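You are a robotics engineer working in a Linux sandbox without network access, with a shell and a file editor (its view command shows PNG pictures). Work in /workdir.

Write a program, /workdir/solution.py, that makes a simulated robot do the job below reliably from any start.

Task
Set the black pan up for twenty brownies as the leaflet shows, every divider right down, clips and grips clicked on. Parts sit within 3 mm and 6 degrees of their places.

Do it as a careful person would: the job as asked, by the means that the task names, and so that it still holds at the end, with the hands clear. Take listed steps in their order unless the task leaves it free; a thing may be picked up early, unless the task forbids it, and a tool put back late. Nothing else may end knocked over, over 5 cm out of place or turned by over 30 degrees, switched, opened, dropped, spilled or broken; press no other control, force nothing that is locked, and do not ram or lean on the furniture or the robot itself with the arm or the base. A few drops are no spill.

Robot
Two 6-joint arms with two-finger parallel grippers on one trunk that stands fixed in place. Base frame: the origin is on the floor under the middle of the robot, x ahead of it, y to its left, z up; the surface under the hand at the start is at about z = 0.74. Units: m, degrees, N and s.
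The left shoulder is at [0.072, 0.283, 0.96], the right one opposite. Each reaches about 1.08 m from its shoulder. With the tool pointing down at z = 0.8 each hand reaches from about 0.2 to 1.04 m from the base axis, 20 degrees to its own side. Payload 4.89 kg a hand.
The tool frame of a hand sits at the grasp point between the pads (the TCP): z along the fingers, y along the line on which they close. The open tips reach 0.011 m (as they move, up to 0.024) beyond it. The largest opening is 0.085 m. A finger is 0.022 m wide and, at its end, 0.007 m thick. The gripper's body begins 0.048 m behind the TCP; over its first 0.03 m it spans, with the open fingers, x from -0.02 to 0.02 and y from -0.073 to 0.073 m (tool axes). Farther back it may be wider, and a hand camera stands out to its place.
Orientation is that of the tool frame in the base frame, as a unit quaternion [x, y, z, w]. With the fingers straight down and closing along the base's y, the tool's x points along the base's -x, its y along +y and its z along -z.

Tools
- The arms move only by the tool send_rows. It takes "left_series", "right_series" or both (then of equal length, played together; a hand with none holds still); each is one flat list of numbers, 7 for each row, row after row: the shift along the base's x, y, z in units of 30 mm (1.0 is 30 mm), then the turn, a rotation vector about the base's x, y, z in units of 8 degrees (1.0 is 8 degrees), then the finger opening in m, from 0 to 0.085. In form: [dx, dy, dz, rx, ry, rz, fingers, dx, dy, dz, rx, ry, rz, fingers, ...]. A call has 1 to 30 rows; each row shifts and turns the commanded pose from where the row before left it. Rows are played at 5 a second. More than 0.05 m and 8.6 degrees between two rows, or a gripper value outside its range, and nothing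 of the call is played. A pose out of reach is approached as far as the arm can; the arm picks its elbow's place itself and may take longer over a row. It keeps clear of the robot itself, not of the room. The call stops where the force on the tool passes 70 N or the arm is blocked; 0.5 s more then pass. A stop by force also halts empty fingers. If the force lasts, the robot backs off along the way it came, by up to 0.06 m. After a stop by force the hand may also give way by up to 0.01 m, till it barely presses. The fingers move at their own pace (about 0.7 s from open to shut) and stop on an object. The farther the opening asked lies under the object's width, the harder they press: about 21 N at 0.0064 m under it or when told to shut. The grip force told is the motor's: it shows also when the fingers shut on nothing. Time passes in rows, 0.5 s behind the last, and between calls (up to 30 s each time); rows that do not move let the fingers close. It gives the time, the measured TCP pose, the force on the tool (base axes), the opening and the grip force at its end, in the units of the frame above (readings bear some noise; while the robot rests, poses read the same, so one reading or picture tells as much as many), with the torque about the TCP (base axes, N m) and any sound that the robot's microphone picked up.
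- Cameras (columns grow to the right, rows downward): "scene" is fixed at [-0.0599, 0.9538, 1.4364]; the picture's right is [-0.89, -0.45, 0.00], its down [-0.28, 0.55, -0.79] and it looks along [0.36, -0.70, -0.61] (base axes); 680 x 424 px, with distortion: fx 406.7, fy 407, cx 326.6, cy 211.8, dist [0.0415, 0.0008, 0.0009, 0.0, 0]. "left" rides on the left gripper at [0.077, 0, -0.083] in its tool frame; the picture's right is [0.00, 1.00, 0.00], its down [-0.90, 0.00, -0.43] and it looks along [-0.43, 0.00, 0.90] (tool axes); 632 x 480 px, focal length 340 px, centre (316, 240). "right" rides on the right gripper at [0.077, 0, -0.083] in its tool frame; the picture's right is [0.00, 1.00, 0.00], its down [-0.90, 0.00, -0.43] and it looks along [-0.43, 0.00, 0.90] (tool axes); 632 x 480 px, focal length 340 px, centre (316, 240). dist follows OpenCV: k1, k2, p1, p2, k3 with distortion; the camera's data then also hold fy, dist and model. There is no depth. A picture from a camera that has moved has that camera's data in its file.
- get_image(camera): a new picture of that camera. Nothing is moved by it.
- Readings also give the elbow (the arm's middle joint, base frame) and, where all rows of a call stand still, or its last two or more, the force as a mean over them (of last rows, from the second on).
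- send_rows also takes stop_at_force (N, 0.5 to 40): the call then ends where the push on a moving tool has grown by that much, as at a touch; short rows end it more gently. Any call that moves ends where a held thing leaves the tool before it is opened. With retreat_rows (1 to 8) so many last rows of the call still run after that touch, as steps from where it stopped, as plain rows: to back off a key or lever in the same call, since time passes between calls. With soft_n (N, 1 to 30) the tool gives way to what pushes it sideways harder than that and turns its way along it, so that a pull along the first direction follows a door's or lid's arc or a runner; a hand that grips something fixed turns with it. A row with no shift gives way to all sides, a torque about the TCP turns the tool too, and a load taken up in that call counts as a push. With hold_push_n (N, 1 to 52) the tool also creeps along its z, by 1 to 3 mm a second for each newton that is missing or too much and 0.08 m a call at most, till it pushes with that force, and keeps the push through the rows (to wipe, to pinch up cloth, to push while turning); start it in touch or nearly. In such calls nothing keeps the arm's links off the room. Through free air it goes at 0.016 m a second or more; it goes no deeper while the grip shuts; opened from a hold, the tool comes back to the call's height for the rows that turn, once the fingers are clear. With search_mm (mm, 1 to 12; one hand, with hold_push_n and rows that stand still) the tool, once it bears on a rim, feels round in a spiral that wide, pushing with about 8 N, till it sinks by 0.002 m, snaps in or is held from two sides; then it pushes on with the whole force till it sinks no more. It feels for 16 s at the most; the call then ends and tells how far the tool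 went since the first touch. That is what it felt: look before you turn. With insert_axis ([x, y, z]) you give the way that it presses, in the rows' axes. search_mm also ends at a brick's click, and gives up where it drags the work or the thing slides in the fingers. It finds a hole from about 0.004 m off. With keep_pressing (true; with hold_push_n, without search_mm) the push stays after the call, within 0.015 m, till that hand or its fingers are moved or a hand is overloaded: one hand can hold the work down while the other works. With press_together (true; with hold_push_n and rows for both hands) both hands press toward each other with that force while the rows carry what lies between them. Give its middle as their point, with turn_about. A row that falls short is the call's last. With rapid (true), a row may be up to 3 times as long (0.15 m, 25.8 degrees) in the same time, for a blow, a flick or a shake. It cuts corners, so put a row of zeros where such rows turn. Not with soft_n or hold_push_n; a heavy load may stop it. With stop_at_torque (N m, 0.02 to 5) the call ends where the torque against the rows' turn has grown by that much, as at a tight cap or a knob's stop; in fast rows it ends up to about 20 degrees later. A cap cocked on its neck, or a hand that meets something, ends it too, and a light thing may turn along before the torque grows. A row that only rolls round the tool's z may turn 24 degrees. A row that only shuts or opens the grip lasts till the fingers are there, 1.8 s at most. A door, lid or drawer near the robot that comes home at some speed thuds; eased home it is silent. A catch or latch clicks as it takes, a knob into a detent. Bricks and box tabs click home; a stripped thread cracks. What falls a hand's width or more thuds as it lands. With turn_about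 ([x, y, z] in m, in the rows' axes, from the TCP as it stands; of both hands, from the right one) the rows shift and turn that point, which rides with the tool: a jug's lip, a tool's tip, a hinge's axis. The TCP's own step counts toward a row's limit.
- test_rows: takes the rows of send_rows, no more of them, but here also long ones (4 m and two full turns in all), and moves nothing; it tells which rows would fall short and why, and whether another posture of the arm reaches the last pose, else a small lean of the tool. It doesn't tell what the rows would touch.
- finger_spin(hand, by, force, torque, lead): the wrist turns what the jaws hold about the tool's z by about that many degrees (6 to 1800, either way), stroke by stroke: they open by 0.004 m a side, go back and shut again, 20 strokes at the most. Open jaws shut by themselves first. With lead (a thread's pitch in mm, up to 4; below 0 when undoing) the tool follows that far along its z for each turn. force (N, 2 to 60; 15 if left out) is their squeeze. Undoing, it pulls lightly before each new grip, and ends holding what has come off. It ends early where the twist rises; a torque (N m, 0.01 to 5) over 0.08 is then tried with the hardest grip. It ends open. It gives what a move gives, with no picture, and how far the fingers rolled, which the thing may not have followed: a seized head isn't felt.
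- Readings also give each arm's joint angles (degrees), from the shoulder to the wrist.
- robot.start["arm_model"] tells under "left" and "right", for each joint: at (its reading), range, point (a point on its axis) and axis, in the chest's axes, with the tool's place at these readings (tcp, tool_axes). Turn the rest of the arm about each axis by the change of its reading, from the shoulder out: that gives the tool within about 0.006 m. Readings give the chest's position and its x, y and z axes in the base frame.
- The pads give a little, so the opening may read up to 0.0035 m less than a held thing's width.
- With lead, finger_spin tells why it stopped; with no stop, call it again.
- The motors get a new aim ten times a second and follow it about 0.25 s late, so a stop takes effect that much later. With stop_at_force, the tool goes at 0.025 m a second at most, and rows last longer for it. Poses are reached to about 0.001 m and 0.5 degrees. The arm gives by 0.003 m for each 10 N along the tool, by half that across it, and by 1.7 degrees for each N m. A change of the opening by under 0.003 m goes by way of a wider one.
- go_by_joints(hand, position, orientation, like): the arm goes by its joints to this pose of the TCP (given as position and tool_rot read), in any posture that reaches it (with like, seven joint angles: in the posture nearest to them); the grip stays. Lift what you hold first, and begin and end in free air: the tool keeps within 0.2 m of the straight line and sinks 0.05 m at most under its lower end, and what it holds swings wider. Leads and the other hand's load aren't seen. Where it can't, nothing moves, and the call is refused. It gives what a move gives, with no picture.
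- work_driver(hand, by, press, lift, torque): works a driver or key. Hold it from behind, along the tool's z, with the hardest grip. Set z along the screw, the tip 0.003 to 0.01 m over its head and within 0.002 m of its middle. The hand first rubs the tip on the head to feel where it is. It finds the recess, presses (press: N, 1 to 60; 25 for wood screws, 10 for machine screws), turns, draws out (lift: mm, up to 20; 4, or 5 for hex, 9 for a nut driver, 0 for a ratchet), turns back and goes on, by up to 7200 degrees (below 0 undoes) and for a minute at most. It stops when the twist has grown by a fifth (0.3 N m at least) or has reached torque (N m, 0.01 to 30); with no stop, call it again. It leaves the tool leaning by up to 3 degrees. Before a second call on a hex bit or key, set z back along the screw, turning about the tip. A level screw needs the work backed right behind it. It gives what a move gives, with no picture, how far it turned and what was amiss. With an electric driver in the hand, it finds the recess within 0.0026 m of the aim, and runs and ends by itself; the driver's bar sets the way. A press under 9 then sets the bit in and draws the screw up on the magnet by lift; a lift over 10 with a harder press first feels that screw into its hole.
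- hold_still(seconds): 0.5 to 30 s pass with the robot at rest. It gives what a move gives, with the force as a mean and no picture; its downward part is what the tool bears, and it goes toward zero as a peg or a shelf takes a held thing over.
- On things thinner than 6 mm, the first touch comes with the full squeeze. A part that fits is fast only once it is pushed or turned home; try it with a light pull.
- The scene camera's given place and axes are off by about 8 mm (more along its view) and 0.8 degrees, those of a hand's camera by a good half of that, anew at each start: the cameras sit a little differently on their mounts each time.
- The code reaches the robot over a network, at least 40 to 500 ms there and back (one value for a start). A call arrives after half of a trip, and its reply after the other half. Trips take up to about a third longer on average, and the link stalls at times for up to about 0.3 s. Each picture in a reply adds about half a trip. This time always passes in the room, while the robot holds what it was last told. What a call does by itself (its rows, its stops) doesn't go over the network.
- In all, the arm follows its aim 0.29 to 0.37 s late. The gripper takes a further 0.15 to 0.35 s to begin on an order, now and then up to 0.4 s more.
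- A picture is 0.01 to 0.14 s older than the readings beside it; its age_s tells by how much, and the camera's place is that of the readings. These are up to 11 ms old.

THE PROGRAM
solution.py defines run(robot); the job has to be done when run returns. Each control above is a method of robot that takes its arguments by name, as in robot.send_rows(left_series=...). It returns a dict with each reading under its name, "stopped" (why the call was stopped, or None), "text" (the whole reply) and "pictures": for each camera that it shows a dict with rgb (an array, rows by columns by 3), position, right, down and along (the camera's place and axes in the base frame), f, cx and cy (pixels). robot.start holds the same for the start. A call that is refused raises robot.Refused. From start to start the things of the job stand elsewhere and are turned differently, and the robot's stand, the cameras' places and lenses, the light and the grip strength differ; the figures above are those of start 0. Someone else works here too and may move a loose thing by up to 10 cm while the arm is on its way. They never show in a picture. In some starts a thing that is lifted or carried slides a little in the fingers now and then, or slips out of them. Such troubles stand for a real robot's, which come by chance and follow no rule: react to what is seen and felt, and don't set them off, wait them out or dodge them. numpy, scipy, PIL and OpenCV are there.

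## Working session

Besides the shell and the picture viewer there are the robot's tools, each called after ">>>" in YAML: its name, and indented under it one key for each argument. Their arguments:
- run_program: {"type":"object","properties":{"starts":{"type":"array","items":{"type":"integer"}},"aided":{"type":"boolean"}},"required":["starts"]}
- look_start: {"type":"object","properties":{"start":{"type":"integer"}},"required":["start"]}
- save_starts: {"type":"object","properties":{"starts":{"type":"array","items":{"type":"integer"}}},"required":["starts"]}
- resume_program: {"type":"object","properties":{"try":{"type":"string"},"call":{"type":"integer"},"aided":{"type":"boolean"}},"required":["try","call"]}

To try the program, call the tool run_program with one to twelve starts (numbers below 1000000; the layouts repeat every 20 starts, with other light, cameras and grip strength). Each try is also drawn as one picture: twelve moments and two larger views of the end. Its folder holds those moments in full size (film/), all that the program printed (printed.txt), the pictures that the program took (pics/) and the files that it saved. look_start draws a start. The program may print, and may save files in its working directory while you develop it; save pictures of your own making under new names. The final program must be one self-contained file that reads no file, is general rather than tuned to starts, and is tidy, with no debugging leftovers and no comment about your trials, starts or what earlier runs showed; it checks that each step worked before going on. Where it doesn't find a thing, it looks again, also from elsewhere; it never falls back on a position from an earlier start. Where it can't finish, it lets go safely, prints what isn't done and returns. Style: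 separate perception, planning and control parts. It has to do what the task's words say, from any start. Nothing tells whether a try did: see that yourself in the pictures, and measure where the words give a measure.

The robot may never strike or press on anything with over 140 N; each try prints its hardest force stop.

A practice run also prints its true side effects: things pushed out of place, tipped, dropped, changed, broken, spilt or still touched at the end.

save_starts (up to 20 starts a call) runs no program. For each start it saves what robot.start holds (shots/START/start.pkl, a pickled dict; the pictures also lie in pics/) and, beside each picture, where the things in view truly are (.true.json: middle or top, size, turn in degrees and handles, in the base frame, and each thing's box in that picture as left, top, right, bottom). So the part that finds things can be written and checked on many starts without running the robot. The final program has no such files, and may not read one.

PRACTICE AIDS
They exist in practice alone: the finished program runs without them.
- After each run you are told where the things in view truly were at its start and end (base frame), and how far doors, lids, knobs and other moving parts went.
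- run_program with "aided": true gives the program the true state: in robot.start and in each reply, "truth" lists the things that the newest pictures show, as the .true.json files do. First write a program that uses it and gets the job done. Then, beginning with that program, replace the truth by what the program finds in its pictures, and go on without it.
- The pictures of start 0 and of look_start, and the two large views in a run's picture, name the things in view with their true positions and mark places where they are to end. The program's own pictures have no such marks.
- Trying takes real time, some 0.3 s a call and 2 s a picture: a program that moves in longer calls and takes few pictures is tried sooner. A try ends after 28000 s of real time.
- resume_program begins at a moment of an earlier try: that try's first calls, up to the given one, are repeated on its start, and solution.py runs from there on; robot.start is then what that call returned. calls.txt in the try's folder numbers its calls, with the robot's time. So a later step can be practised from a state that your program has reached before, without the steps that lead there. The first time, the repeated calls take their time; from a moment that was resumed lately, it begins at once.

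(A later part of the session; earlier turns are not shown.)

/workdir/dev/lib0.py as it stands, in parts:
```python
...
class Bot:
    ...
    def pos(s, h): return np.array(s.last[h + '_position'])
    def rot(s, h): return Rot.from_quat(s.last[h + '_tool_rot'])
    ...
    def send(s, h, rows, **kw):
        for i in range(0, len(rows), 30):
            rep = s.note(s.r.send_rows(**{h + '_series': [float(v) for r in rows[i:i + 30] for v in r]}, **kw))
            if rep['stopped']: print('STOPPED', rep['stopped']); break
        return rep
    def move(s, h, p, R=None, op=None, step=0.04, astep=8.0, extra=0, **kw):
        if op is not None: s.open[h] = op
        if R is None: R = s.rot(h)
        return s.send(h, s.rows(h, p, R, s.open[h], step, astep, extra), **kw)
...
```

View /workdir/dev/v1.png

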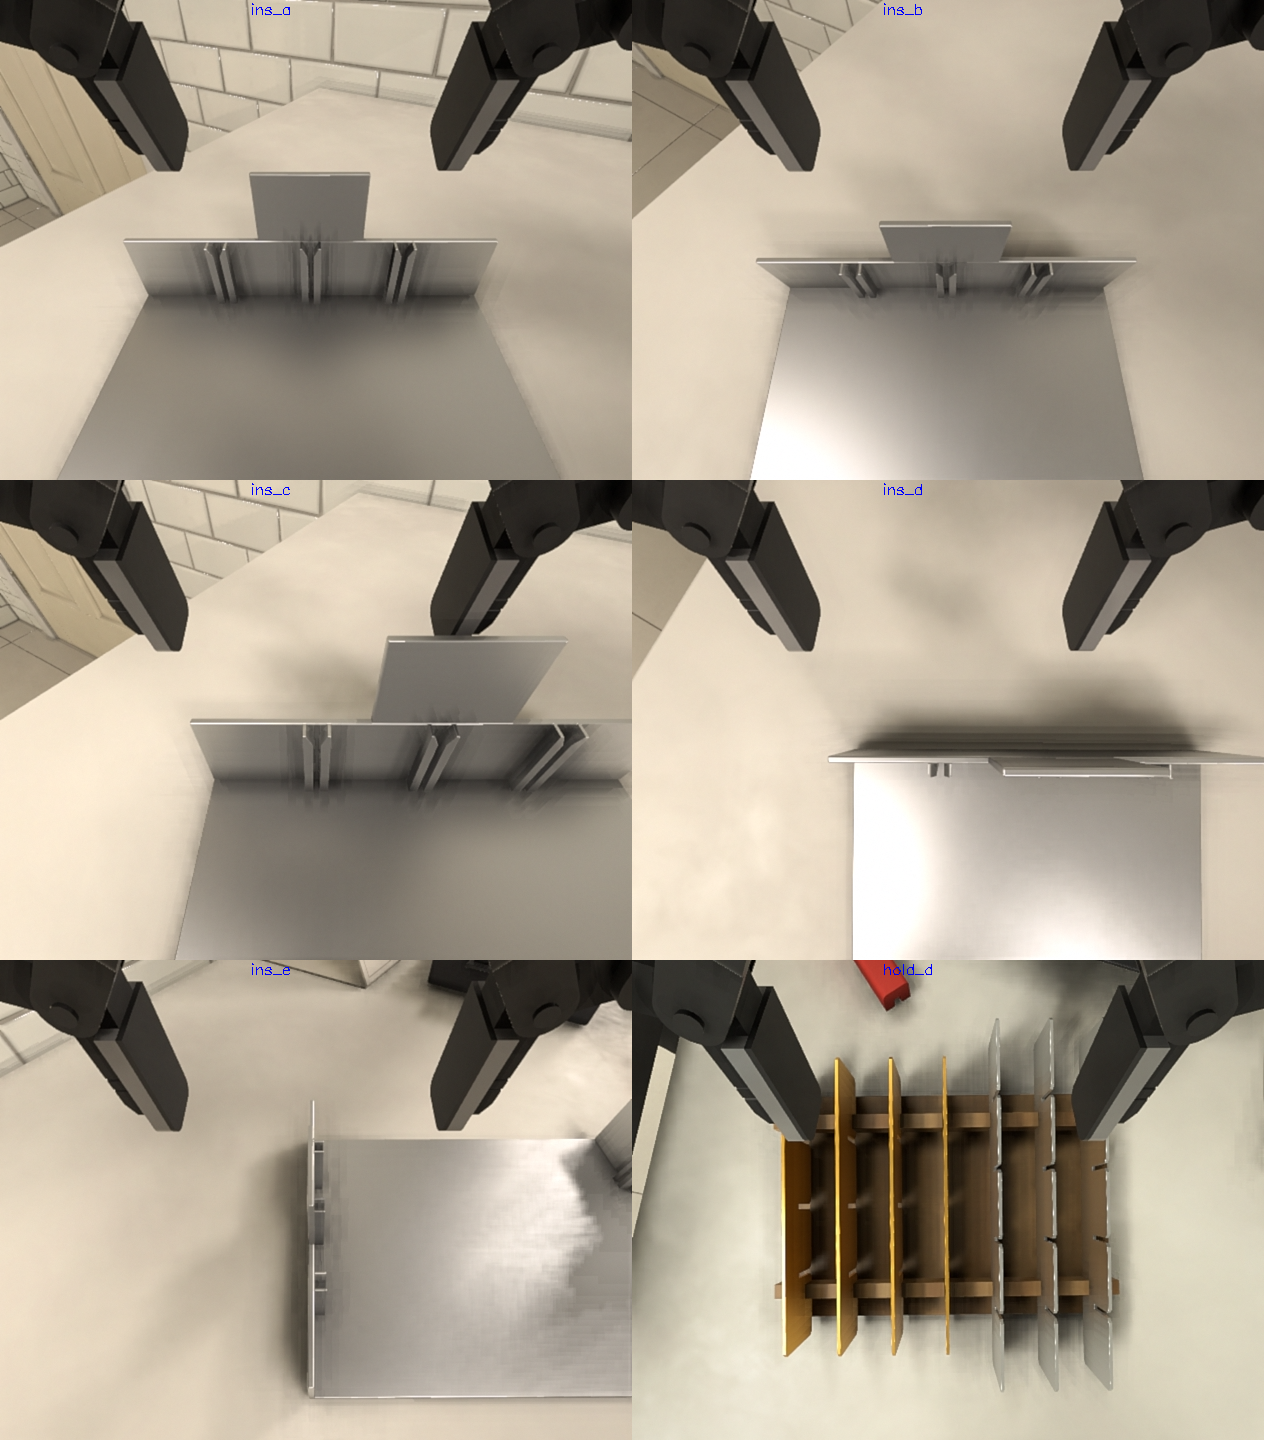

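View /workdir/dev/v2.png

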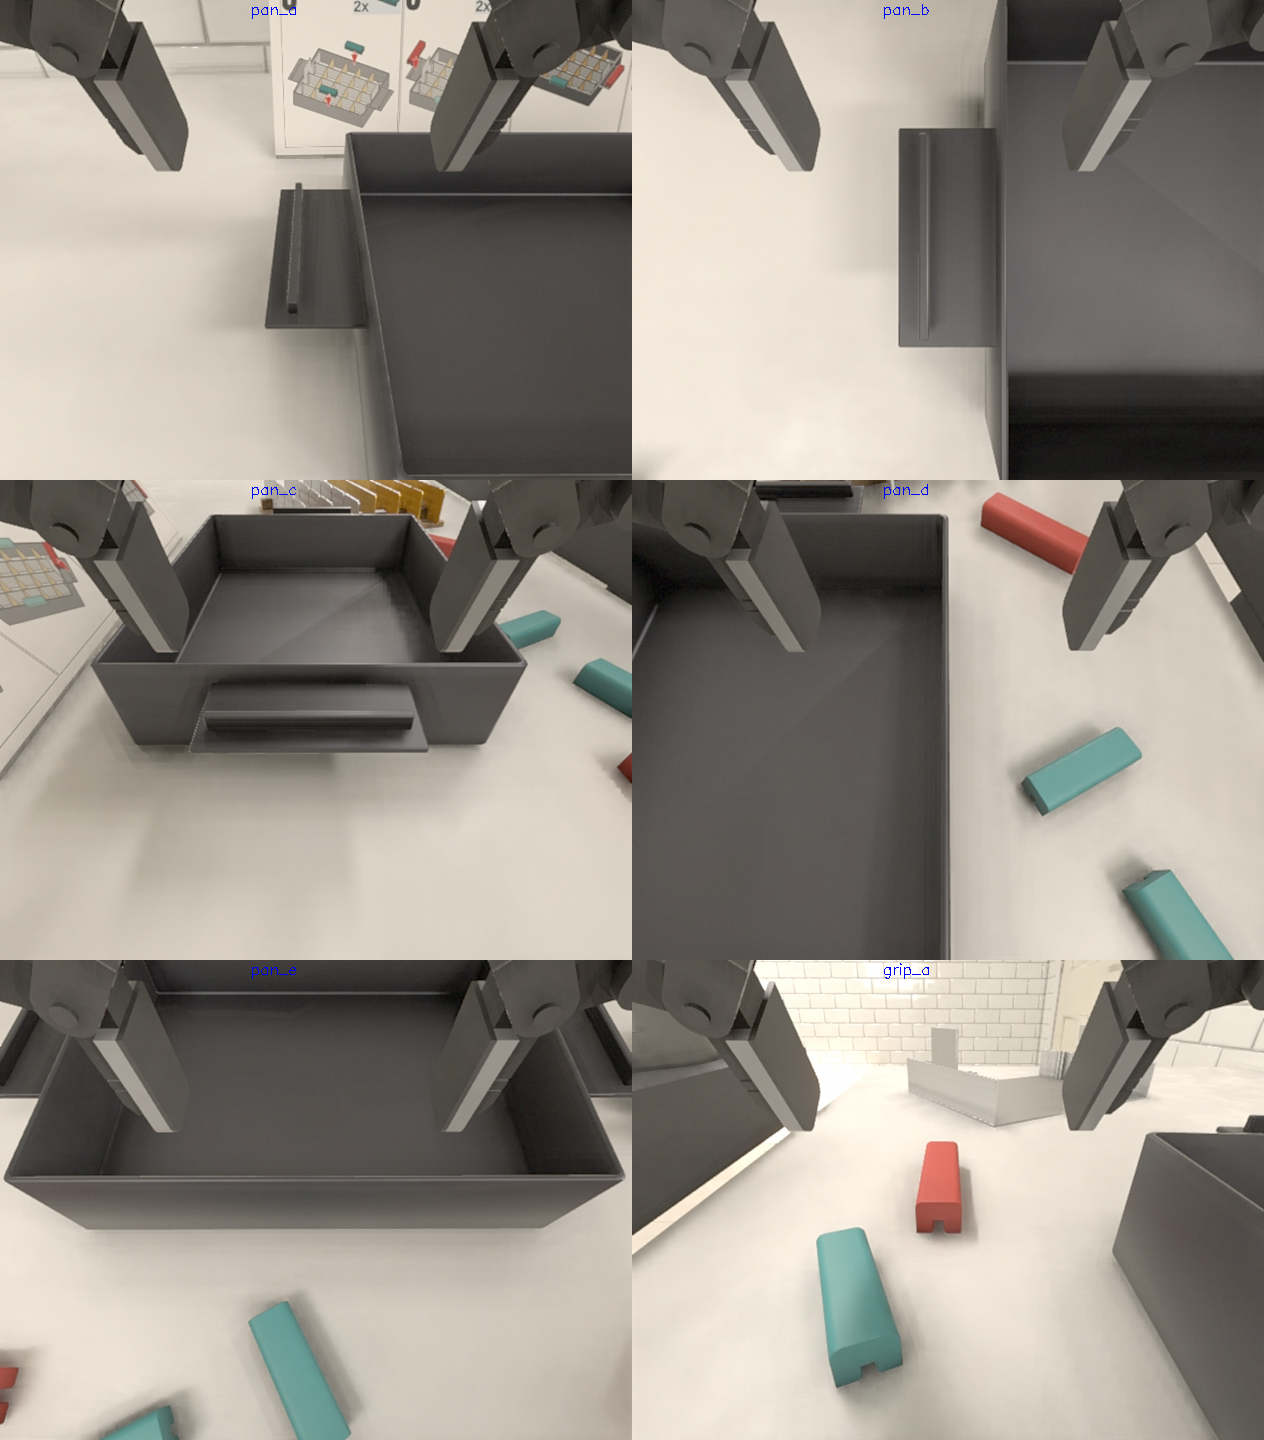

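View /workdir/dev/v.png

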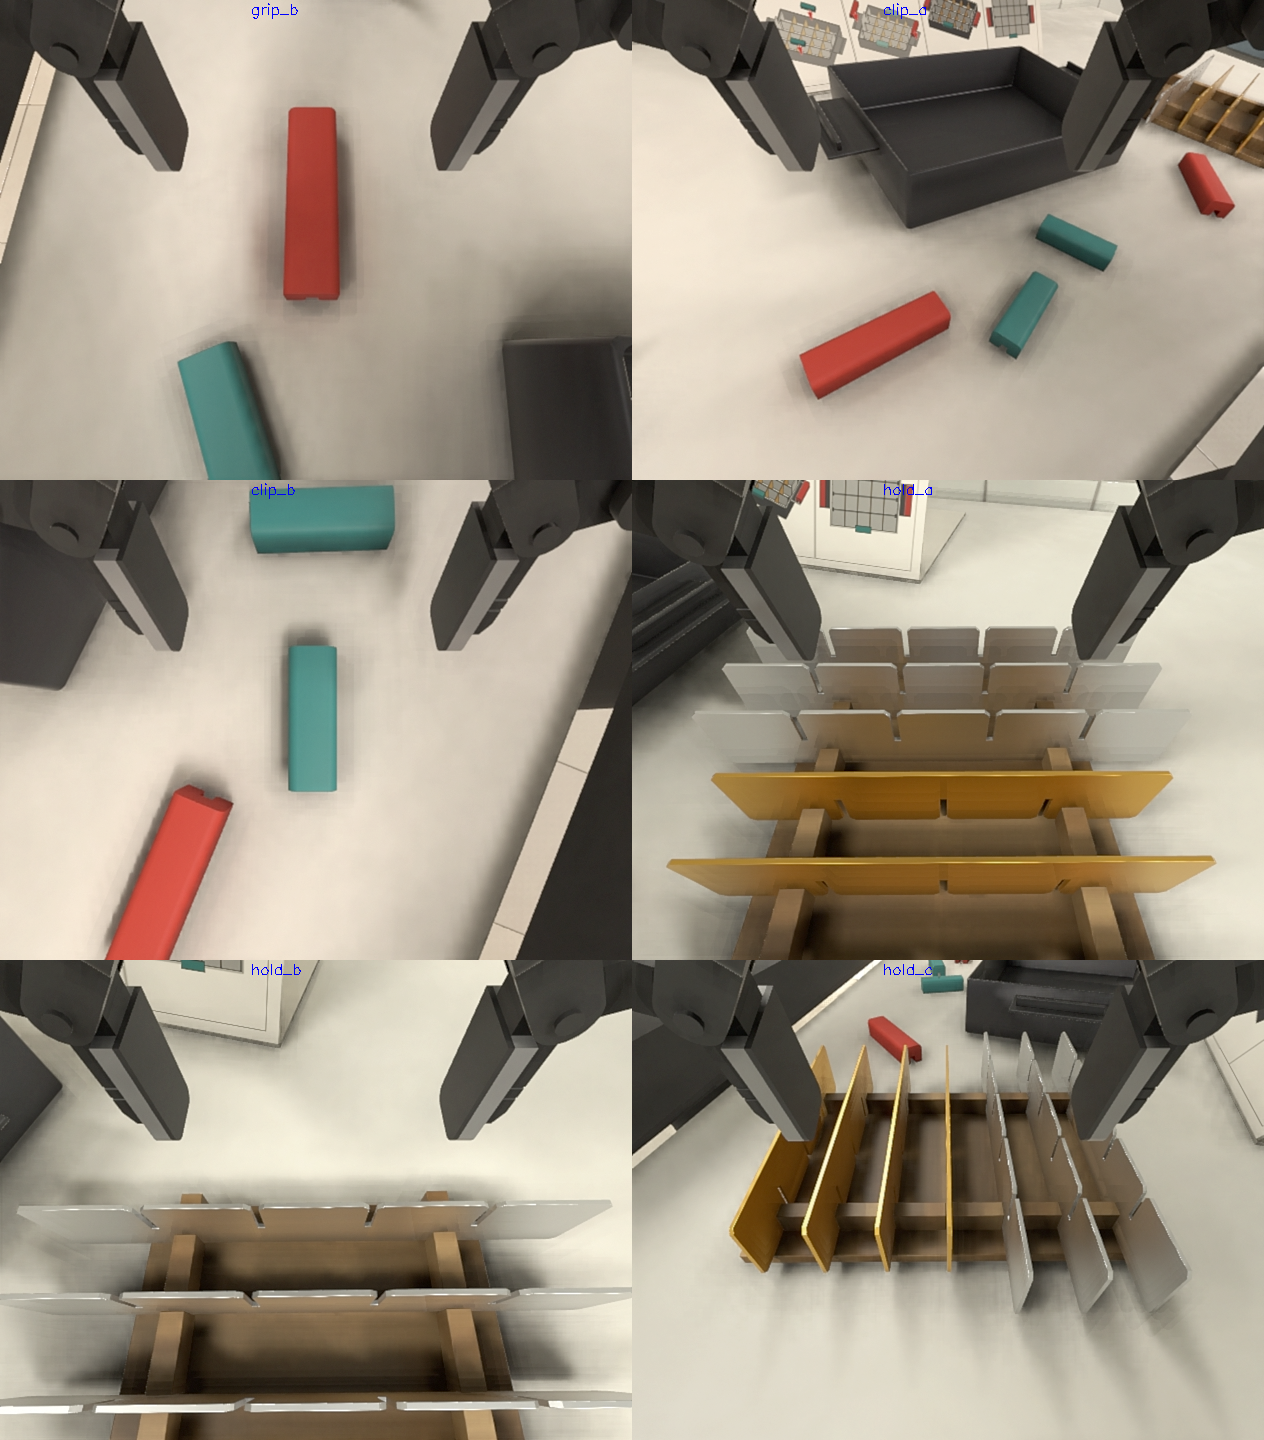

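```bash
cd /workdir; cat > dev/e3.py <<'E'
def run(robot):
    b = Bot(robot)
    np.set_printoptions(precision=2, suppress=True, linewidth=200)
    h = 'right'
    rng = np.random.default_rng(0)
    b.move(h, [0.5, -0.2, 0.95], extra=2)
    log = []
    def rel(d, n, rv=(0, 0, 0), extra=0):
        p0 = b.pos(h); R0 = b.rot(h)
        d = np.array(d, float) / 1000
        b.send(h, [list(d / n / 0.03) + list(np.array(rv) / n / 8) + [0.085]] * n + [[0] * 6 + [0.085]] * extra)
        e = (b.pos(h) - p0 - d) * 1000
        log.append(e)
        print(d * 1000, n, rv, 'err', e, 'cum', np.sum(log, 0), 'rot', np.degrees((b.rot(h) * R0.inv()).as_rotvec()), 't', b.last['t'])
    for i in range(3):
        rel([0, 100, 0], 3); rel([0, -100, 0], 3)
    for i in range(2):
        rel([0, 100, 0], 10); rel([0, -100, 0], 10)
    for i in range(2):
        rel([0, 0, 50], 2); rel([0, 0, -50], 2)
    for i in range(2):
        rel([0, 10, 0], 1); rel([0, -10, 0], 1)
    for i in range(3): rel([0, 1, 0], 1)
    for i in range(3): rel([0, -1, 0], 1)
    for i in range(3): rel([0.3, 0, 0], 1)
    for i in range(3): rel([-0.3, 0, 0], 1)
    for i in range(3): rel([0, 0, -0.5], 1)
    for i in range(2): rel([0, 0, 0], 1, (0, 0, 0.3))
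    for i in range(2): rel([0, 0, 0], 4, (0, 0, 30)); rel([0, 0, 0], 4, (0, 0, -30))
    for i in range(3): rel([0, 0, -20], 10)
    print(b.last['text'])
E
cat dev/lib0.py dev/e3.py > solution.py
```

```text
(no output)
```

>>> run_program:
  starts: [0]

```text
start 0: the program ran to its end; ended at 60 s after 43 calls; force stops 0; side effects: none; picture: runs/004_start0/film.png
truly, at the start (base frame, m): square-cornered baking pan middle [0.481, 0.126, 0.768], turned -94.0 degrees; lifting insert middle [0.419, 0.584, 0.78], turned 31.0 degrees; long divider middle [0.437, -0.198, 0.768], turned -77.0 degrees; long divider middle [0.469, -0.19, 0.768], turned -77.0 degrees; long divider middle [0.501, -0.183, 0.768], turned -77.0 degrees; short divider middle [0.309, -0.229, 0.768], turned -77.0 degrees; short divider middle [0.341, -0.221, 0.768], turned -77.0 degrees; short divider middle [0.373, -0.213, 0.768], turned -77.0 degrees; short divider middle [0.405, -0.206, 0.768], turned -77.0 degrees; rim clip middle [0.288, 0.225, 0.748], turned -68.0 degrees; handle grip middle [0.318, 0.314, 0.749], turned 180.0 degrees; rim clip middle [0.316, 0.146, 0.748], turned -156.0 degrees; handle grip middle [0.307, -0.037, 0.749], turned -134.0 degrees; leaflet middle [0.736, 0.079, 0.873], turned -92.0 degrees; strip holder middle [0.405, -0.206, 0.751], turned -77.0 degrees
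truly, at the end (base frame, m): square-cornered baking pan middle [0.481, 0.126, 0.768], turned -94.0 degrees; lifting insert middle [0.419, 0.584, 0.78], turned 31.0 degrees; long divider middle [0.437, -0.198, 0.768], turned -77.0 degrees; long divider middle [0.469, -0.19, 0.768], turned -77.0 degrees; long divider middle [0.501, -0.183, 0.768], turned -77.0 degrees; short divider middle [0.309, -0.229, 0.768], turned -77.0 degrees; short divider middle [0.341, -0.221, 0.768], turned -77.0 degrees; short divider middle [0.373, -0.213, 0.768], turned -77.0 degrees; short divider middle [0.405, -0.206, 0.768], turned -77.0 degrees; rim clip middle [0.288, 0.225, 0.748], turned -68.0 degrees; handle grip middle [0.318, 0.314, 0.749], turned 180.0 degrees; rim clip middle [0.316, 0.146, 0.748], turned -156.0 degrees; handle grip middle [0.307, -0.037, 0.749], turned -134.0 degrees; strip holder middle [0.405, -0.206, 0.751], turned -77.0 degrees; leaflet middle [0.736, 0.079, 0.873], turned -92.0 degrees
 0.3 0.3] cum [ 1.7 -1.4  0.7] rot [0. 0. 0.] t 35.4
[0.3 0.  0. ] 1 (0, 0, 0) err [-0.4  0.1  0. ] cum [ 1.3 -1.3  0.7] rot [0. 0. 0.] t 36.3
[0.3 0.  0. ] 1 (0, 0, 0) err [ 0.1 -1.1  0. ] cum [ 1.4 -2.4  0.7] rot [0. 0. 0.] t 37.3
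[0.3 0.  0. ] 1 (0, 0, 0) err [-0.3  0.1  0. ] cum [ 1.1 -2.3  0.7] rot [0. 0. 0.] t 38.2
[-0.3  0.   0. ] 1 (0, 0, 0) err [0.3 0.  0. ] cum [ 1.4 -2.3  0.7] rot [0. 0. 0.] t 39.2
[-0.3  0.   0. ] 1 (0, 0, 0) err [1.  1.3 0.1] cum [ 2.4 -1.   0.8] rot [0. 0. 0.] t 40.1
[-0.3  0.   0. ] 1 (0, 0, 0) err [-0.6 -0.5 -0.1] cum [ 1.8 -1.5  0.7] rot [0. 0. 0.] t 41.1
[ 0.   0.  -0.5] 1 (0, 0, 0) err [0.  0.  0.5] cum [ 1.8 -1.5  1.2] rot [0. 0. 0.] t 42.1
[ 0.   0.  -0.5] 1 (0, 0, 0) err [ 0.   0.2 -1.5] cum [ 1.8 -1.3 -0.3] rot [0. 0. 0.] t 43.0
[ 0.   0.  -0.5] 1 (0, 0, 0) err [-1.1 -0.6  0.4] cum [ 0.7 -1.9  0.1] rot [0. 0. 0.] t 44.0
[0. 0. 0.] 1 (0, 0, 0.3) err [0. 0. 0.] cum [ 0.7 -1.9  0.1] rot [0. 0. 0.] t 44.9
[0. 0. 0.] 1 (0, 0, 0.3) err [0. 0. 0.] cum [ 0.7 -1.9  0.1] rot [-0.   -0.    0.46] t 45.9
[0. 0. 0.] 4 (0, 0, 30) err [0.3 0.2 0.3] cum [ 1.  -1.7  0.4] rot [ 0.   -0.03 30.28] t 47.4
[0. 0. 0.] 4 (0, 0, -30) err [ 0.3  0.2 -0.8] cum [ 1.3 -1.5 -0.4] rot [ -0.     0.03 -30.05] t 49.0
[0. 0. 0.] 4 (0, 0, 30) err [ 1.1 -1.   0.2] cum [ 2.4 -2.5 -0.2] rot [ 0.   -0.03 29.8 ] t 50.6
[0. 0. 0.] 4 (0, 0, -30) err [0.3 0.7 0.3] cum [ 2.7 -1.8  0.1] rot [ -0.     0.03 -29.92] t 52.1
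[  0.   0. -20.] 10 (0, 0, 0) err [-0.6  0.1  0.2] cum [ 2.1 -1.7  0.3] rot [ 0.   -0.    0.11] t 54.9
[  0.   0. -20.] 10 (0, 0, 0) err [-0.4 -0.5 -0.5] cum [ 1.7 -2.2 -0.2] rot [ 0.    0.   -0.11] t 57.6
[  0.   0. -20.] 10 (0, 0, 0) err [ 0.  -0.6  1.1] cum [ 1.7 -2.8  0.9] rot [0. 0. 0.] t 60.4
t: 60.4
left_position: [0.624, 0.3356, 0.9949]
left_tool_rot: [0.0, 1.0, 0.0, 0.0]
left_wrist_force: [-0.4, -0.5, 0.1]
left_ft_torque: [-0.01, -0.01, -0.02]
left_opening: 0.0853
left_finger_force: 0.0
left_joint angles: [-5.1, 11.9, 0.0, 98.8, 110.8, 90.0, -5.1]
left_elbow: [0.1472, 0.4217, 1.3757]
right_position: [0.4999, -0.201, 0.8893]
right_tool_rot: [-0.005, 1.0, 0.001, 0.0]
right_wrist_force: [0.3, 0.4, 0.0]
right_ft_torque: [0.01, 0.0, 0.03]
right_opening: 0.0853
right_finger_force: 0.1
right_joint angles: [10.6, 9.4, 0.0, 119.9, 129.3, 89.9, 9.9]
right_elbow: [0.1288, -0.3989, 1.3805]
right joints allow a turn about the tool's z of: [160.0, -180.0]
chest position: [0.0, -0.0, 0.96]
chest axes: [[1.0, 0.0, 0.0], [0.0, 1.0, 0.0], [0.0, 0.0, 1.0]]
```

```bash
cd /workdir; cat runs/004*/printed.txt
```

```text
[  0. 100.   0.] 3 (0, 0, 0) err [-0.6 -1.9  1.6] cum [-0.6 -1.9  1.6] rot [-0.23  0.11  0.  ] t 3.4
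[   0. -100.    0.] 3 (0, 0, 0) err [ 3.3 -1.4 -1.4] cum [ 2.7 -3.3  0.2] rot [ 0.34 -0.11 -0.  ] t 4.7
[  0. 100.   0.] 3 (0, 0, 0) err [-0.5  3.7  0.9] cum [2.2 0.4 1.1] rot [-0.34  0.    0.  ] t 6.1
[   0. -100.    0.] 3 (0, 0, 0) err [-0.4 -2.  -1.2] cum [ 1.8 -1.6 -0.1] rot [0.34 0.   0.  ] t 7.4
[  0. 100.   0.] 3 (0, 0, 0) err [2.6 0.6 1.1] cum [ 4.4 -1.   1. ] rot [-0.34  0.    0.  ] t 8.8
[   0. -100.    0.] 3 (0, 0, 0) err [-1.5 -3.2  0.7] cum [ 2.9 -4.2  1.7] rot [0.34 0.   0.  ] t 10.1
[  0. 100.   0.] 10 (0, 0, 0) err [-1.2  1.9 -1.2] cum [ 1.7 -2.3  0.5] rot [-0.23  0.    0.  ] t 12.9
[   0. -100.    0.] 10 (0, 0, 0) err [-0.6 -1.1  0.5] cum [ 1.1 -3.4  1. ] rot [0.11 0.   0.  ] t 15.7
[  0. 100.   0.] 10 (0, 0, 0) err [ 0.2  0.5 -0.2] cum [ 1.3 -2.9  0.8] rot [-0.11  0.11  0.  ] t 18.4
[   0. -100.    0.] 10 (0, 0, 0) err [ 0.3  1.6 -0.3] cum [ 1.6 -1.3  0.5] rot [ 0.11 -0.11 -0.  ] t 21.2
[ 0.  0. 50.] 2 (0, 0, 0) err [ 0.5 -0.8  1. ] cum [ 2.1 -2.1  1.5] rot [0. 0. 0.] t 22.3
[  0.   0. -50.] 2 (0, 0, 0) err [0.1 0.  0.8] cum [ 2.2 -2.1  2.3] rot [-0.11  0.11  0.  ] t 23.5
[ 0.  0. 50.] 2 (0, 0, 0) err [ 0.8 -0.3 -0.8] cum [ 3.  -2.4  1.5] rot [ 0.11 -0.11 -0.  ] t 24.6
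[  0.   0. -50.] 2 (0, 0, 0) err [1.1 0.4 0.1] cum [ 4.1 -2.   1.6] rot [-0.11  0.11  0.  ] t 25.8
[ 0. 10.  0.] 1 (0, 0, 0) err [-0.3 -0.2  0.1] cum [ 3.8 -2.2  1.7] rot [ 0.   -0.11  0.  ] t 26.8
[  0. -10.   0.] 1 (0, 0, 0) err [-0.2  0.7 -0.9] cum [ 3.6 -1.5  0.8] rot [0.11 0.   0.  ] t 27.7
[ 0. 10.  0.] 1 (0, 0, 0) err [0.4 0.1 0. ] cum [ 4.  -1.4  0.8] rot [-0.11  0.    0.  ] t 28.7
[  0. -10.   0.] 1 (0, 0, 0) err [-1.3  0.1 -0.4] cum [ 2.7 -1.3  0.4] rot [0.11 0.   0.  ] t 29.6
[0. 1. 0.] 1 (0, 0, 0) err [-0.6  0.1  0.3] cum [ 2.1 -1.2  0.7] rot [-0.11  0.    0.  ] t 30.6
[0. 1. 0.] 1 (0, 0, 0) err [ 0. -1.  0.] cum [ 2.1 -2.2  0.7] rot [0.11 0.   0.  ] t 31.5
[0. 1. 0.] 1 (0, 0, 0) err [-0.5  0.   0. ] cum [ 1.6 -2.2  0.7] rot [0. 0. 0.] t 32.5
[ 0. -1.  0.] 1 (0, 0, 0) err [0. 1. 0.] cum [ 1.6 -1.2  0.7] rot [0. 0. 0.] t 33.5
[ 0. -1.  0.] 1 (0, 0, 0) err [-0.5 -0.5 -0.3] cum [ 1.1 -1.7  0.4] rot [0. 0. 0.] t 34.4
[ 0. -1.  0.] 1 (0, 0, 0) err [0.6 0.3 0.3] cum [ 1.7 -1.4  0.7] rot [0. 0. 0.] t 35.4
[0.3 0.  0. ] 1 (0, 0, 0) err [-0.4  0.1  0. ] cum [ 1.3 -1.3  0.7] rot [0. 0. 0.] t 36.3
[0.3 0.  0. ] 1 (0, 0, 0) err [ 0.1 -1.1  0. ] cum [ 1.4 -2.4  0.7] rot [0. 0. 0.] t 37.3
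[0.3 0.  0. ] 1 (0, 0, 0) err [-0.3  0.1  0. ] cum [ 1.1 -2.3  0.7] rot [0. 0. 0.] t 38.2
[-0.3  0.   0. ] 1 (0, 0, 0) err [0.3 0.  0. ] cum [ 1.4 -2.3  0.7] rot [0. 0. 0.] t 39.2
[-0.3  0.   0. ] 1 (0, 0, 0) err [1.  1.3 0.1] cum [ 2.4 -1.   0.8] rot [0. 0. 0.] t 40.1
[-0.3  0.   0. ] 1 (0, 0, 0) err [-0.6 -0.5 -0.1] cum [ 1.8 -1.5  0.7] rot [0. 0. 0.] t 41.1
[ 0.   0.  -0.5] 1 (0, 0, 0) err [0.  0.  0.5] cum [ 1.8 -1.5  1.2] rot [0. 0. 0.] t 42.1
[ 0.   0.  -0.5] 1 (0, 0, 0) err [ 0.   0.2 -1.5] cum [ 1.8 -1.3 -0.3] rot [0. 0. 0.] t 43.0
[ 0.   0.  -0.5] 1 (0, 0, 0) err [-1.1 -0.6  0.4] cum [ 0.7 -1.9  0.1] rot [0. 0. 0.] t 44.0
[0. 0. 0.] 1 (0, 0, 0.3) err [0. 0. 0.] cum [ 0.7 -1.9  0.1] rot [0. 0. 0.] t 44.9
[0. 0. 0.] 1 (0, 0, 0.3) err [0. 0. 0.] cum [ 0.7 -1.9  0.1] rot [-0.   -0.    0.46] t 45.9
[0. 0. 0.] 4 (0, 0, 30) err [0.3 0.2 0.3] cum [ 1.  -1.7  0.4] rot [ 0.   -0.03 30.28] t 47.4
[0. 0. 0.] 4 (0, 0, -30) err [ 0.3  0.2 -0.8] cum [ 1.3 -1.5 -0.4] rot [ -0.     0.03 -30.05] t 49.0
[0. 0. 0.] 4 (0, 0, 30) err [ 1.1 -1.   0.2] cum [ 2.4 -2.5 -0.2] rot [ 0.   -0.03 29.8 ] t 50.6
[0. 0. 0.] 4 (0, 0, -30) err [0.3 0.7 0.3] cum [ 2.7 -1.8  0.1] rot [ -0.     0.03 -29.92] t 52.1
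[  0.   0. -20.] 10 (0, 0, 0) err [-0.6  0.1  0.2] cum [ 2.1 -1.7  0.3] rot [ 0.   -0.    0.11] t 54.9
[  0.   0. -20.] 10 (0, 0, 0) err [-0.4 -0.5 -0.5] cum [ 1.7 -2.2 -0.2] rot [ 0.    0.   -0.11] t 57.6
[  0.   0. -20.] 10 (0, 0, 0) err [ 0.  -0.6  1.1] cum [ 1.7 -2.8  0.9] rot [0. 0. 0.] t 60.4
t: 60.4
left_position: [0.624, 0.3356, 0.9949]
left_tool_rot: [0.0, 1.0, 0.0, 0.0]
left_wrist_force: [-0.4, -0.5, 0.1]
left_ft_torque: [-0.01, -0.01, -0.02]
left_opening: 0.0853
left_finger_force: 0.0
left_joint angles: [-5.1, 11.9, 0.0, 98.8, 110.8, 90.0, -5.1]
left_elbow: [0.1472, 0.4217, 1.3757]
right_position: [0.4999, -0.201, 0.8893]
right_tool_rot: [-0.005, 1.0, 0.001, 0.0]
right_wrist_force: [0.3, 0.4, 0.0]
right_ft_torque: [0.01, 0.0, 0.03]
right_opening: 0.0853
right_finger_force: 0.1
right_joint angles: [10.6, 9.4, 0.0, 119.9, 129.3, 89.9, 9.9]
right_elbow: [0.1288, -0.3989, 1.3805]
right joints allow a turn about the tool's z of: [160.0, -180.0]
chest position: [0.0, -0.0, 0.96]
chest axes: [[1.0, 0.0, 0.0], [0.0, 1.0, 0.0], [0.0, 0.0, 1.0]]
```

```bash
cd /workdir; python3 - <<'E'
import pickle,numpy as np,glob
from scipy.spatial.transform import Rotation as Rot
np.set_printoptions(precision=4,suppress=True,linewidth=200)
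for f in sorted(glob.glob('runs/00[23]*/*.pkl')):
    p=pickle.load(open(f,'rb'))
    R=Rot.from_quat(p['q'])
    print(f[-12:],R.inv().apply(p['position']-p['tcp'])*1000,R.inv().apply(p['along']),R.inv().apply(p['right']), (p['position']-p['tcp'])@np.array([p['right'],p['down'],p['along']]).T*1000,p['age_s'])
E
```

```text
hold_obl.pkl [ 76.4776  -0.2706 -84.1366] [-0.4313  0.0031  0.9021] [-0.0002  1.     -0.0036] [   0.0163  -32.6961 -108.8891] 0.042
hold_top.pkl [ 76.868    0.1929 -83.7657] [-0.4312  0.0006  0.9023] [ 0.0003  1.     -0.0005] [   0.2609  -33.2445 -108.7263] 0.034
/ins_obl.pkl [ 76.7099   0.6493 -81.5902] [-0.4294  0.0003  0.903 ] [0.0019 1.     0.0006] [   0.7416  -34.2302 -106.6193] 0.043
/ins_top.pkl [ 76.8209   0.2876 -81.577 ] [-0.4291  0.0008  0.9032] [-0.0004  1.     -0.001 ] [   0.3361  -34.3745 -106.6473] 0.03
0/leaf_0.pkl [ 77.1456   0.8286 -81.2425] [-0.4314  0.0004  0.9021] [ 0.0005  1.     -0.0002] [   0.8831  -34.5509 -106.5721] 0.045
0/leaf_1.pkl [ 77.0281   0.2198 -81.7315] [-0.4305  0.0013  0.9026] [ 0.0019  1.     -0.0005] [   0.4062  -34.3401 -106.9261] 0.043
0/leaf_2.pkl [ 77.0128   0.3291 -81.004 ] [-0.431  -0.0002  0.9023] [0.0008 1.     0.0006] [   0.3437  -34.5784 -106.2799] 0.044
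0/leaf_3.pkl [ 76.8177   0.4213 -81.6654] [-0.4309 -0.0015  0.9025] [0.0003 1.     0.0018] [   0.3002  -34.1366 -106.802 ] 0.045
0/leaf_4.pkl [ 76.9868   0.8012 -81.696 ] [-0.4298 -0.0002  0.9029] [-0.0007  1.     -0.0001] [   0.7584  -34.4092 -106.8475] 0.024
0/leaf_5.pkl [ 77.2265   0.5083 -81.3697] [-0.4306 -0.0012  0.9026] [-0.0003  1.      0.0012] [   0.3871  -34.6685 -106.6955] 0.022
0/leaf_6.pkl [ 77.2159   0.7101 -81.8577] [-0.4307 -0.0013  0.9026] [-0.0007  1.      0.001 ] [   0.5716  -34.4367 -107.1371] 0.033
0/leaf_7.pkl [ 77.1596   0.6754 -81.5556] [-0.4316  0.0007  0.9021] [-0.0008  1.     -0.0012] [   0.7056  -34.399  -106.872 ] 0.034
leaf_all.pkl [ 77.5611   0.6789 -81.0693] [-0.4321 -0.      0.9019] [-0.0001  1.     -0.0001] [   0.6758  -34.919  -106.6278] 0.034
/pan_obl.pkl [ 76.8981   0.7666 -81.2056] [-0.4302  0.0018  0.9027] [ 0.0007  1.     -0.0015] [   0.9422  -34.4805 -106.3847] 0.042
/pan_top.pkl [ 76.2899   0.6984 -81.6283] [-0.4312 -0.0004  0.9023] [0.0008 1.     0.0009] [   0.69    -33.642  -106.5459] 0.02
0/clip_a.pkl [ 77.2659   0.7403 -81.6765] [-0.4302  0.0004  0.9028] [ 0.0008  0.9999 -0.    ] [   0.8013  -34.6112 -106.9771] 0.023
0/clip_b.pkl [ 76.7118   0.6707 -81.3443] [-0.4314 -0.0008  0.9021] [0.0008 0.9999 0.0013] [   0.6267  -34.1113 -106.475 ] 0.048
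0/grip_a.pkl [ 77.1915  -0.0596 -81.3174] [-0.4304  0.0002  0.9026] [0.0006 1.     0.    ] [  -0.0141  -34.6806 -106.6206] 0.035
0/grip_b.pkl [ 76.0911  -0.3981 -81.4631] [-0.4309  0.0009  0.9025] [ 0.0015  1.     -0.0002] [  -0.2704  -33.5638 -106.3082] 0.026
0/hold_a.pkl [ 76.5427   0.5854 -83.6971] [-0.4311  0.      0.9024] [0.0005 1.     0.0001] [   0.6087  -32.9974 -108.5203] 0.039
0/hold_b.pkl [ 76.7196   0.211  -83.9229] [-0.4318 -0.0009  0.9019] [0.0008 1.     0.0014] [   0.1497  -32.9597 -108.8182] 0.037
0/hold_c.pkl [ 76.3639  -0.2058 -83.6324] [-0.4308 -0.0014  0.9025] [-0.0004  1.      0.0013] [  -0.3465  -32.8859 -108.3772] 0.029
0/hold_d.pkl [ 76.8335  -0.2139 -84.217 ] [-0.4299 -0.0011  0.9029] [-0.0008  1.      0.0009] [  -0.3487  -33.1672 -109.072 ] 0.031
t0/ins_a.pkl [ 77.3013   0.4515 -81.4386] [-0.4308  0.0012  0.9025] [ 0.0007  1.     -0.0008] [   0.5762  -34.6797 -106.7925] 0.035
t0/ins_b.pkl [ 76.3021   0.3642 -81.5166] [-0.4303  0.0009  0.9027] [ 0.0007  1.     -0.0005] [   0.4598  -33.7885 -106.4177] 0.047
t0/ins_c.pkl [ 77.0554   0.7588 -81.0214] [-0.4313 -0.0002  0.9022] [0.0004 1.     0.0004] [   0.7568  -34.574  -106.326 ] 0.048
t0/ins_d.pkl [ 75.8652   0.5256 -81.6841] [-0.4297 -0.0001  0.903 ] [-0.0003  0.9999 -0.    ] [   0.5071  -33.3949 -106.3575] 0.05
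t0/ins_e.pkl [ 77.4887   0.1748 -81.6823] [-0.4298  0.0009  0.9029] [ 0.0003  1.     -0.0008] [   0.2677  -34.8626 -107.0586] 0.027
t0/pan_a.pkl [ 77.4124   0.9095 -81.398 ] [-0.4306  0.0002  0.9026] [ 0.0004  1.     -0.    ] [   0.941   -34.816  -106.8048] 0.041
t0/pan_b.pkl [ 76.2887   0.7617 -81.3749] [-0.4316 -0.0015  0.9021] [-0.0004  1.      0.0016] [   0.6035  -33.6833 -106.33  ] 0.02
t0/pan_c.pkl [ 78.0986   0.7153 -81.957 ] [-0.4299 -0.      0.903 ] [-0.0002  0.9999 -0.0001] [   0.7051  -35.293  -107.5812] 0.023
t0/pan_d.pkl [ 77.3398   0.1703 -81.4688] [-0.4297 -0.0002  0.903 ] [-0.0006  0.9999 -0.0001] [   0.1327  -34.8179 -106.7994] 0.024
t0/pan_e.pkl [ 76.5781   0.5837 -81.3532] [-0.43   -0.0006  0.9029] [0.0002 1.     0.0007] [   0.5427  -34.1659 -106.3761] 0.027
```

```bash
cd /workdir; cat > dev/crop.py <<'E'
import cv2,numpy as np,sys
# crop.py cols  (file x y w h zoom gamma)...   coordinates in the picture turned by 180 deg
cols=int(sys.argv[1]); a=sys.argv[2:]; ims=[]
for i in range(0,len(a),7):
    im=cv2.imread(a[i]); 
    if im.shape[1]==632: im=im[::-1,::-1]
    x,y,w,h=map(int,a[i+1:i+5]); z=float(a[i+5]); g=float(a[i+6])
    c=cv2.resize((255*(im[y:y+h,x:x+w]/255.)**g).astype(np.uint8),None,fx=z,fy=z,interpolation=cv2.INTER_CUBIC); ims.append(c)
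H=max(i.shape[0] for i in ims); W=max(i.shape[1] for i in ims)
ims=[cv2.copyMakeBorder(i,0,H-i.shape[0],0,W-i.shape[1],0) for i in ims]
while len(ims)%cols: ims.append(ims[0]*0)
cv2.imwrite('/workdir/dev/v.png',np.vstack([np.hstack(ims[i:i+cols]) for i in range(0,len(ims),cols)]))
E
R=runs/003_start0; python3 dev/crop.py 3 $R/ins_c.png 280 230 90 90 5 1 $R/ins_d.png 260 250 90 90 5 1 $R/grip_a.png 260 200 90 90 5 .7 $R/grip_a.png 190 350 90 90 5 .7 $R/pan_a.png 255 260 90 90 5 .5 $R/pan_d.png 270 10 90 90 5 .5 $R/hold_a.png 220 200 90 90 5 1 $R/hold_a.png 260 280 90 90 5 1 $R/hold_a.png 30 360 90 90 5 1
```

```text
(no output)
```

View /workdir/dev/v.png

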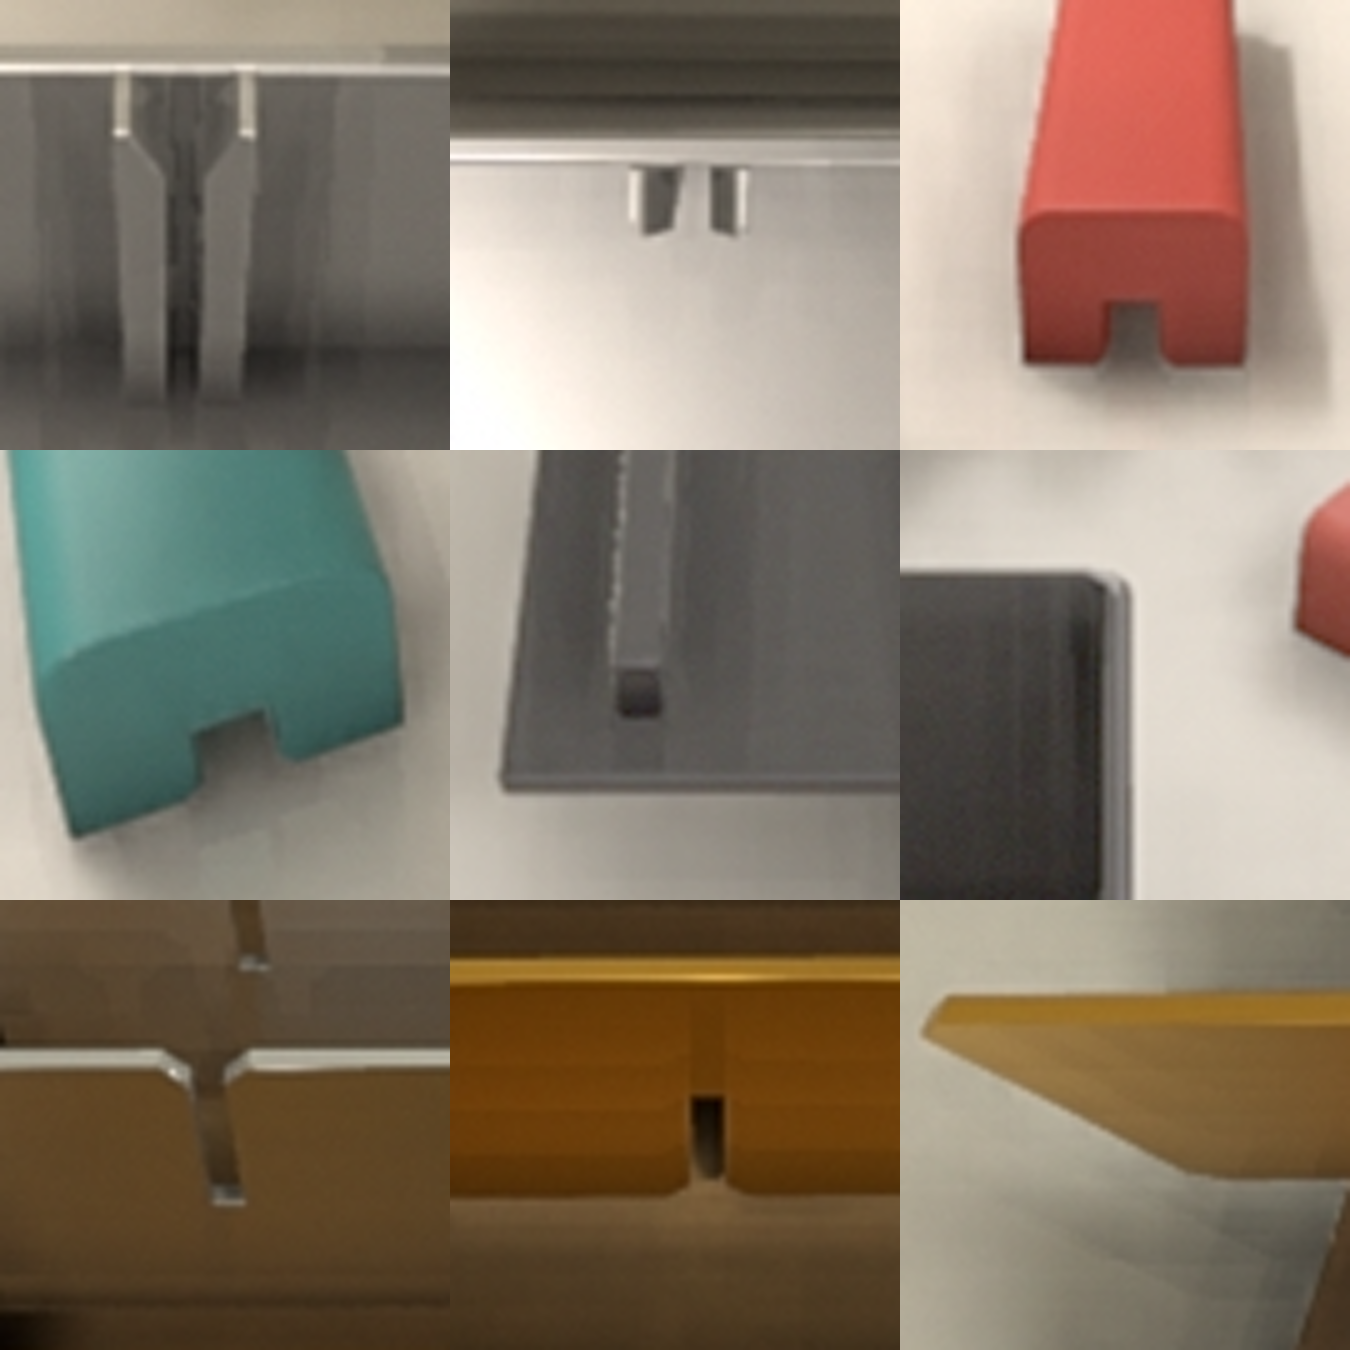

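```bash
cd /workdir; cat > dev/lib1.py <<'E'
import numpy as np, cv2, time, pickle
from scipy.spatial.transform import Rotation as Rot
np.set_printoptions(precision=4, suppress=True, linewidth=200)
DOWN = Rot.from_quat([0, 1, 0, 0])
CAM_T = np.array([0.077, 0, -0.083])
def rz(d): return Rot.from_euler('z', d, degrees=True)
def tool(a): return Rot.from_euler('ZYX', a, degrees=True) * DOWN
def W(c, yaw, v): return np.array(c) + rz(yaw).apply(v)

class Bot:
    def __init__(s, robot):
        s.r = robot; s.last = dict(robot.start); s.truth = robot.start.get('truth')
        s.open = {h: min(0.085, robot.start[h + '_opening']) for h in ('left', 'right')}
        s.cp = {}; s.ca = {h: np.zeros(3) for h in s.open}
        for h in s.open: s.sync(h)
    def sync(s, h):
        s.cp[h] = s.pos(h)
        a = (s.rot(h) * DOWN.inv()).as_euler('ZYX', degrees=True)
        j = s.last[h + '_joint angles']; y = j[6] - j[0] if h == 'left' else j[0] - j[6]
        a[0] += 360 * round((y - a[0]) / 360); s.ca[h] = a
    def note(s, rep):
        s.last.update(rep); return rep
    def pos(s, h): return np.array(s.last[h + '_position'])
    def rot(s, h): return Rot.from_quat(s.last[h + '_tool_rot'])
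    def move(s, h, p=None, a=None, op=None, step=0.035, astep=7.5, extra=0, **kw):
        if op is not None: s.open[h] = op
        p = s.cp[h] if p is None else np.array(p, float)
        a = s.ca[h] if a is None else np.array(a, float)
        n = max(1, int(np.ceil(np.linalg.norm(p - s.cp[h]) / step)), int(np.ceil(np.linalg.norm(a - s.ca[h]) / astep)))
        rows = []
        for i in range(n):
            R0 = tool(s.ca[h] + (a - s.ca[h]) * i / n); R1 = tool(s.ca[h] + (a - s.ca[h]) * (i + 1) / n)
            rows.append(list((p - s.cp[h]) / n / 0.03) + list(np.degrees((R1 * R0.inv()).as_rotvec()) / 8) + [s.open[h]])
        rows += [[0] * 6 + [s.open[h]]] * extra
        s.cp[h] = p; s.ca[h] = a
        for i in range(0, len(rows), 30):
            rep = s.note(s.r.send_rows(**{h + '_series': [float(v) for r in rows[i:i + 30] for v in r]}, **kw))
            if rep['stopped']:
                print('STOPPED', rep['stopped']); s.sync(h); break
        return rep
    def rel(s, h, d, **kw): return s.move(h, s.cp[h] + d, **kw)
    def grip(s, h, op): return s.move(h, op=op)
    def pic(s, cam, name=None):
        rep = s.note(s.r.get_image(camera=cam))
        p = rep['pictures'][cam]
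        if name:
            cv2.imwrite(name + '.png', p['rgb'][..., ::-1])
            pickle.dump(dict(p, hand=cam, truth=rep.get('truth'), last={k: v for k, v in s.last.items() if k != 'pictures'}, cp=dict(s.cp), ca=dict(s.ca)), open(name + '.pkl', 'wb'))
        return p
    def view(s, h, target, a, dist, name=None):
        R = tool(a)
        s.move(h, np.array(target) - R.apply([-0.431, 0, 0.902]) * dist - R.apply(CAM_T), a, extra=2)
        return s.pic(h, name)
    def show(s, h, tag=''):
        L = s.last
        print(tag, 't=%.1f' % L['t'], L[h + '_position'], 'cmd', s.cp[h], np.round((s.rot(h) * DOWN.inv()).as_euler('ZYX', degrees=True), 2), 'F', L[h + '_wrist_force'], 'T', L[h + '_ft_torque'], 'op', L[h + '_opening'], L[h + '_finger_force'], L.get('stopped'), [l for l in L['text'].split('\n') if not l.startswith(('left', 'right', 'chest', 't:'))])
    def tell(s, *names):
        for t in s.last.get('truth', []):
            if t['name'].startswith(names): print('   truth', t['name'], t['centre'], t['size'], t['yaw'], t['tilt'], t['foot_top_z'])
E
cat > dev/e4.py <<'E'
def run(robot):
    b = Bot(robot)
    b.move('right', [0.40, -0.45, 1.05])
    h = 'left'
    b.move(h, [0.45, 0.15, 1.0])
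    b.view(h, [0.70, 0.079, 0.83], [0, -10, 0], 0.2, 's_00')
    k = 1
    for d in [(0, .3, 0)] * 4 + [(0, -1, 0)] * 3 + [(0, 10, 0), (0, -10, 0)] * 2 + [(0, 0, .5)] * 2 + [(0, 30, 0), (0, -30, 0)] * 2:
        b.rel(h, np.array(d) / 1000); b.pic(h, 's_%02d' % k); k += 1
    for i in range(3):
        b.rel(h, [0, 0.1 * (-1) ** i, 0]); b.rel(h, [0, -0.1 * (-1) ** i, 0]); b.pic(h, 's_%02d' % k); k += 1
    b.move(h, [0.45, 0.15, 1.0], [0, 0, 0])
    pan = [0.481, 0.126, 0.77]
    for h, yaws in (('left', (0, 60, 120, -60, -120, -180)), ('right', (0, -60, 60, 120, 180))):
        k = 0
        for y in yaws:
            for pitch in (0, 25):
                b.view(h, pan, [y, pitch, 0], 0.27, 'pan_%s_%d' % (h, k)); k += 1
        b.move(h, [0.40, 0.45 if h == 'left' else -0.45, 1.05], [0, 0, 0])
    for h in ('left', 'right'):
        b.move(h, [0.45, 0.7 if h == 'left' else -0.48, 0.86], [0, 15, 0]) if h == 'right' else b.move(h, [0.62, 0.45, 0.9], [0, 15, 0])
        for op in (0.085, 0.06, 0.04, 0.03, 0.02, 0.01, 0.0):
            b.grip(h, op); b.pic(h, 'fing_%s_%02d' % (h, op * 1000)); b.show(h)
    b.move('right', op=0.0, p=[0.45, -0.45, 0.79], a=[0, 0, 0])
    b.rel('right', [0, 0, -0.05], stop_at_force=4, step=0.002); b.show('right', 'table')
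    b.rel('right', [0, 0, 0.05])
    b.move('left', op=0.0, p=[0.62, 0.45, 0.79], a=[0, 0, 0])
    b.rel('left', [0, 0, -0.05], stop_at_force=4, step=0.002); b.show('left', 'table')
    print(b.last['text'])
    b.rel('left', [0, 0, 0.05]); b.show('left')
E
cat dev/lib1.py dev/e4.py > solution.py
```

```text
(no output)
```

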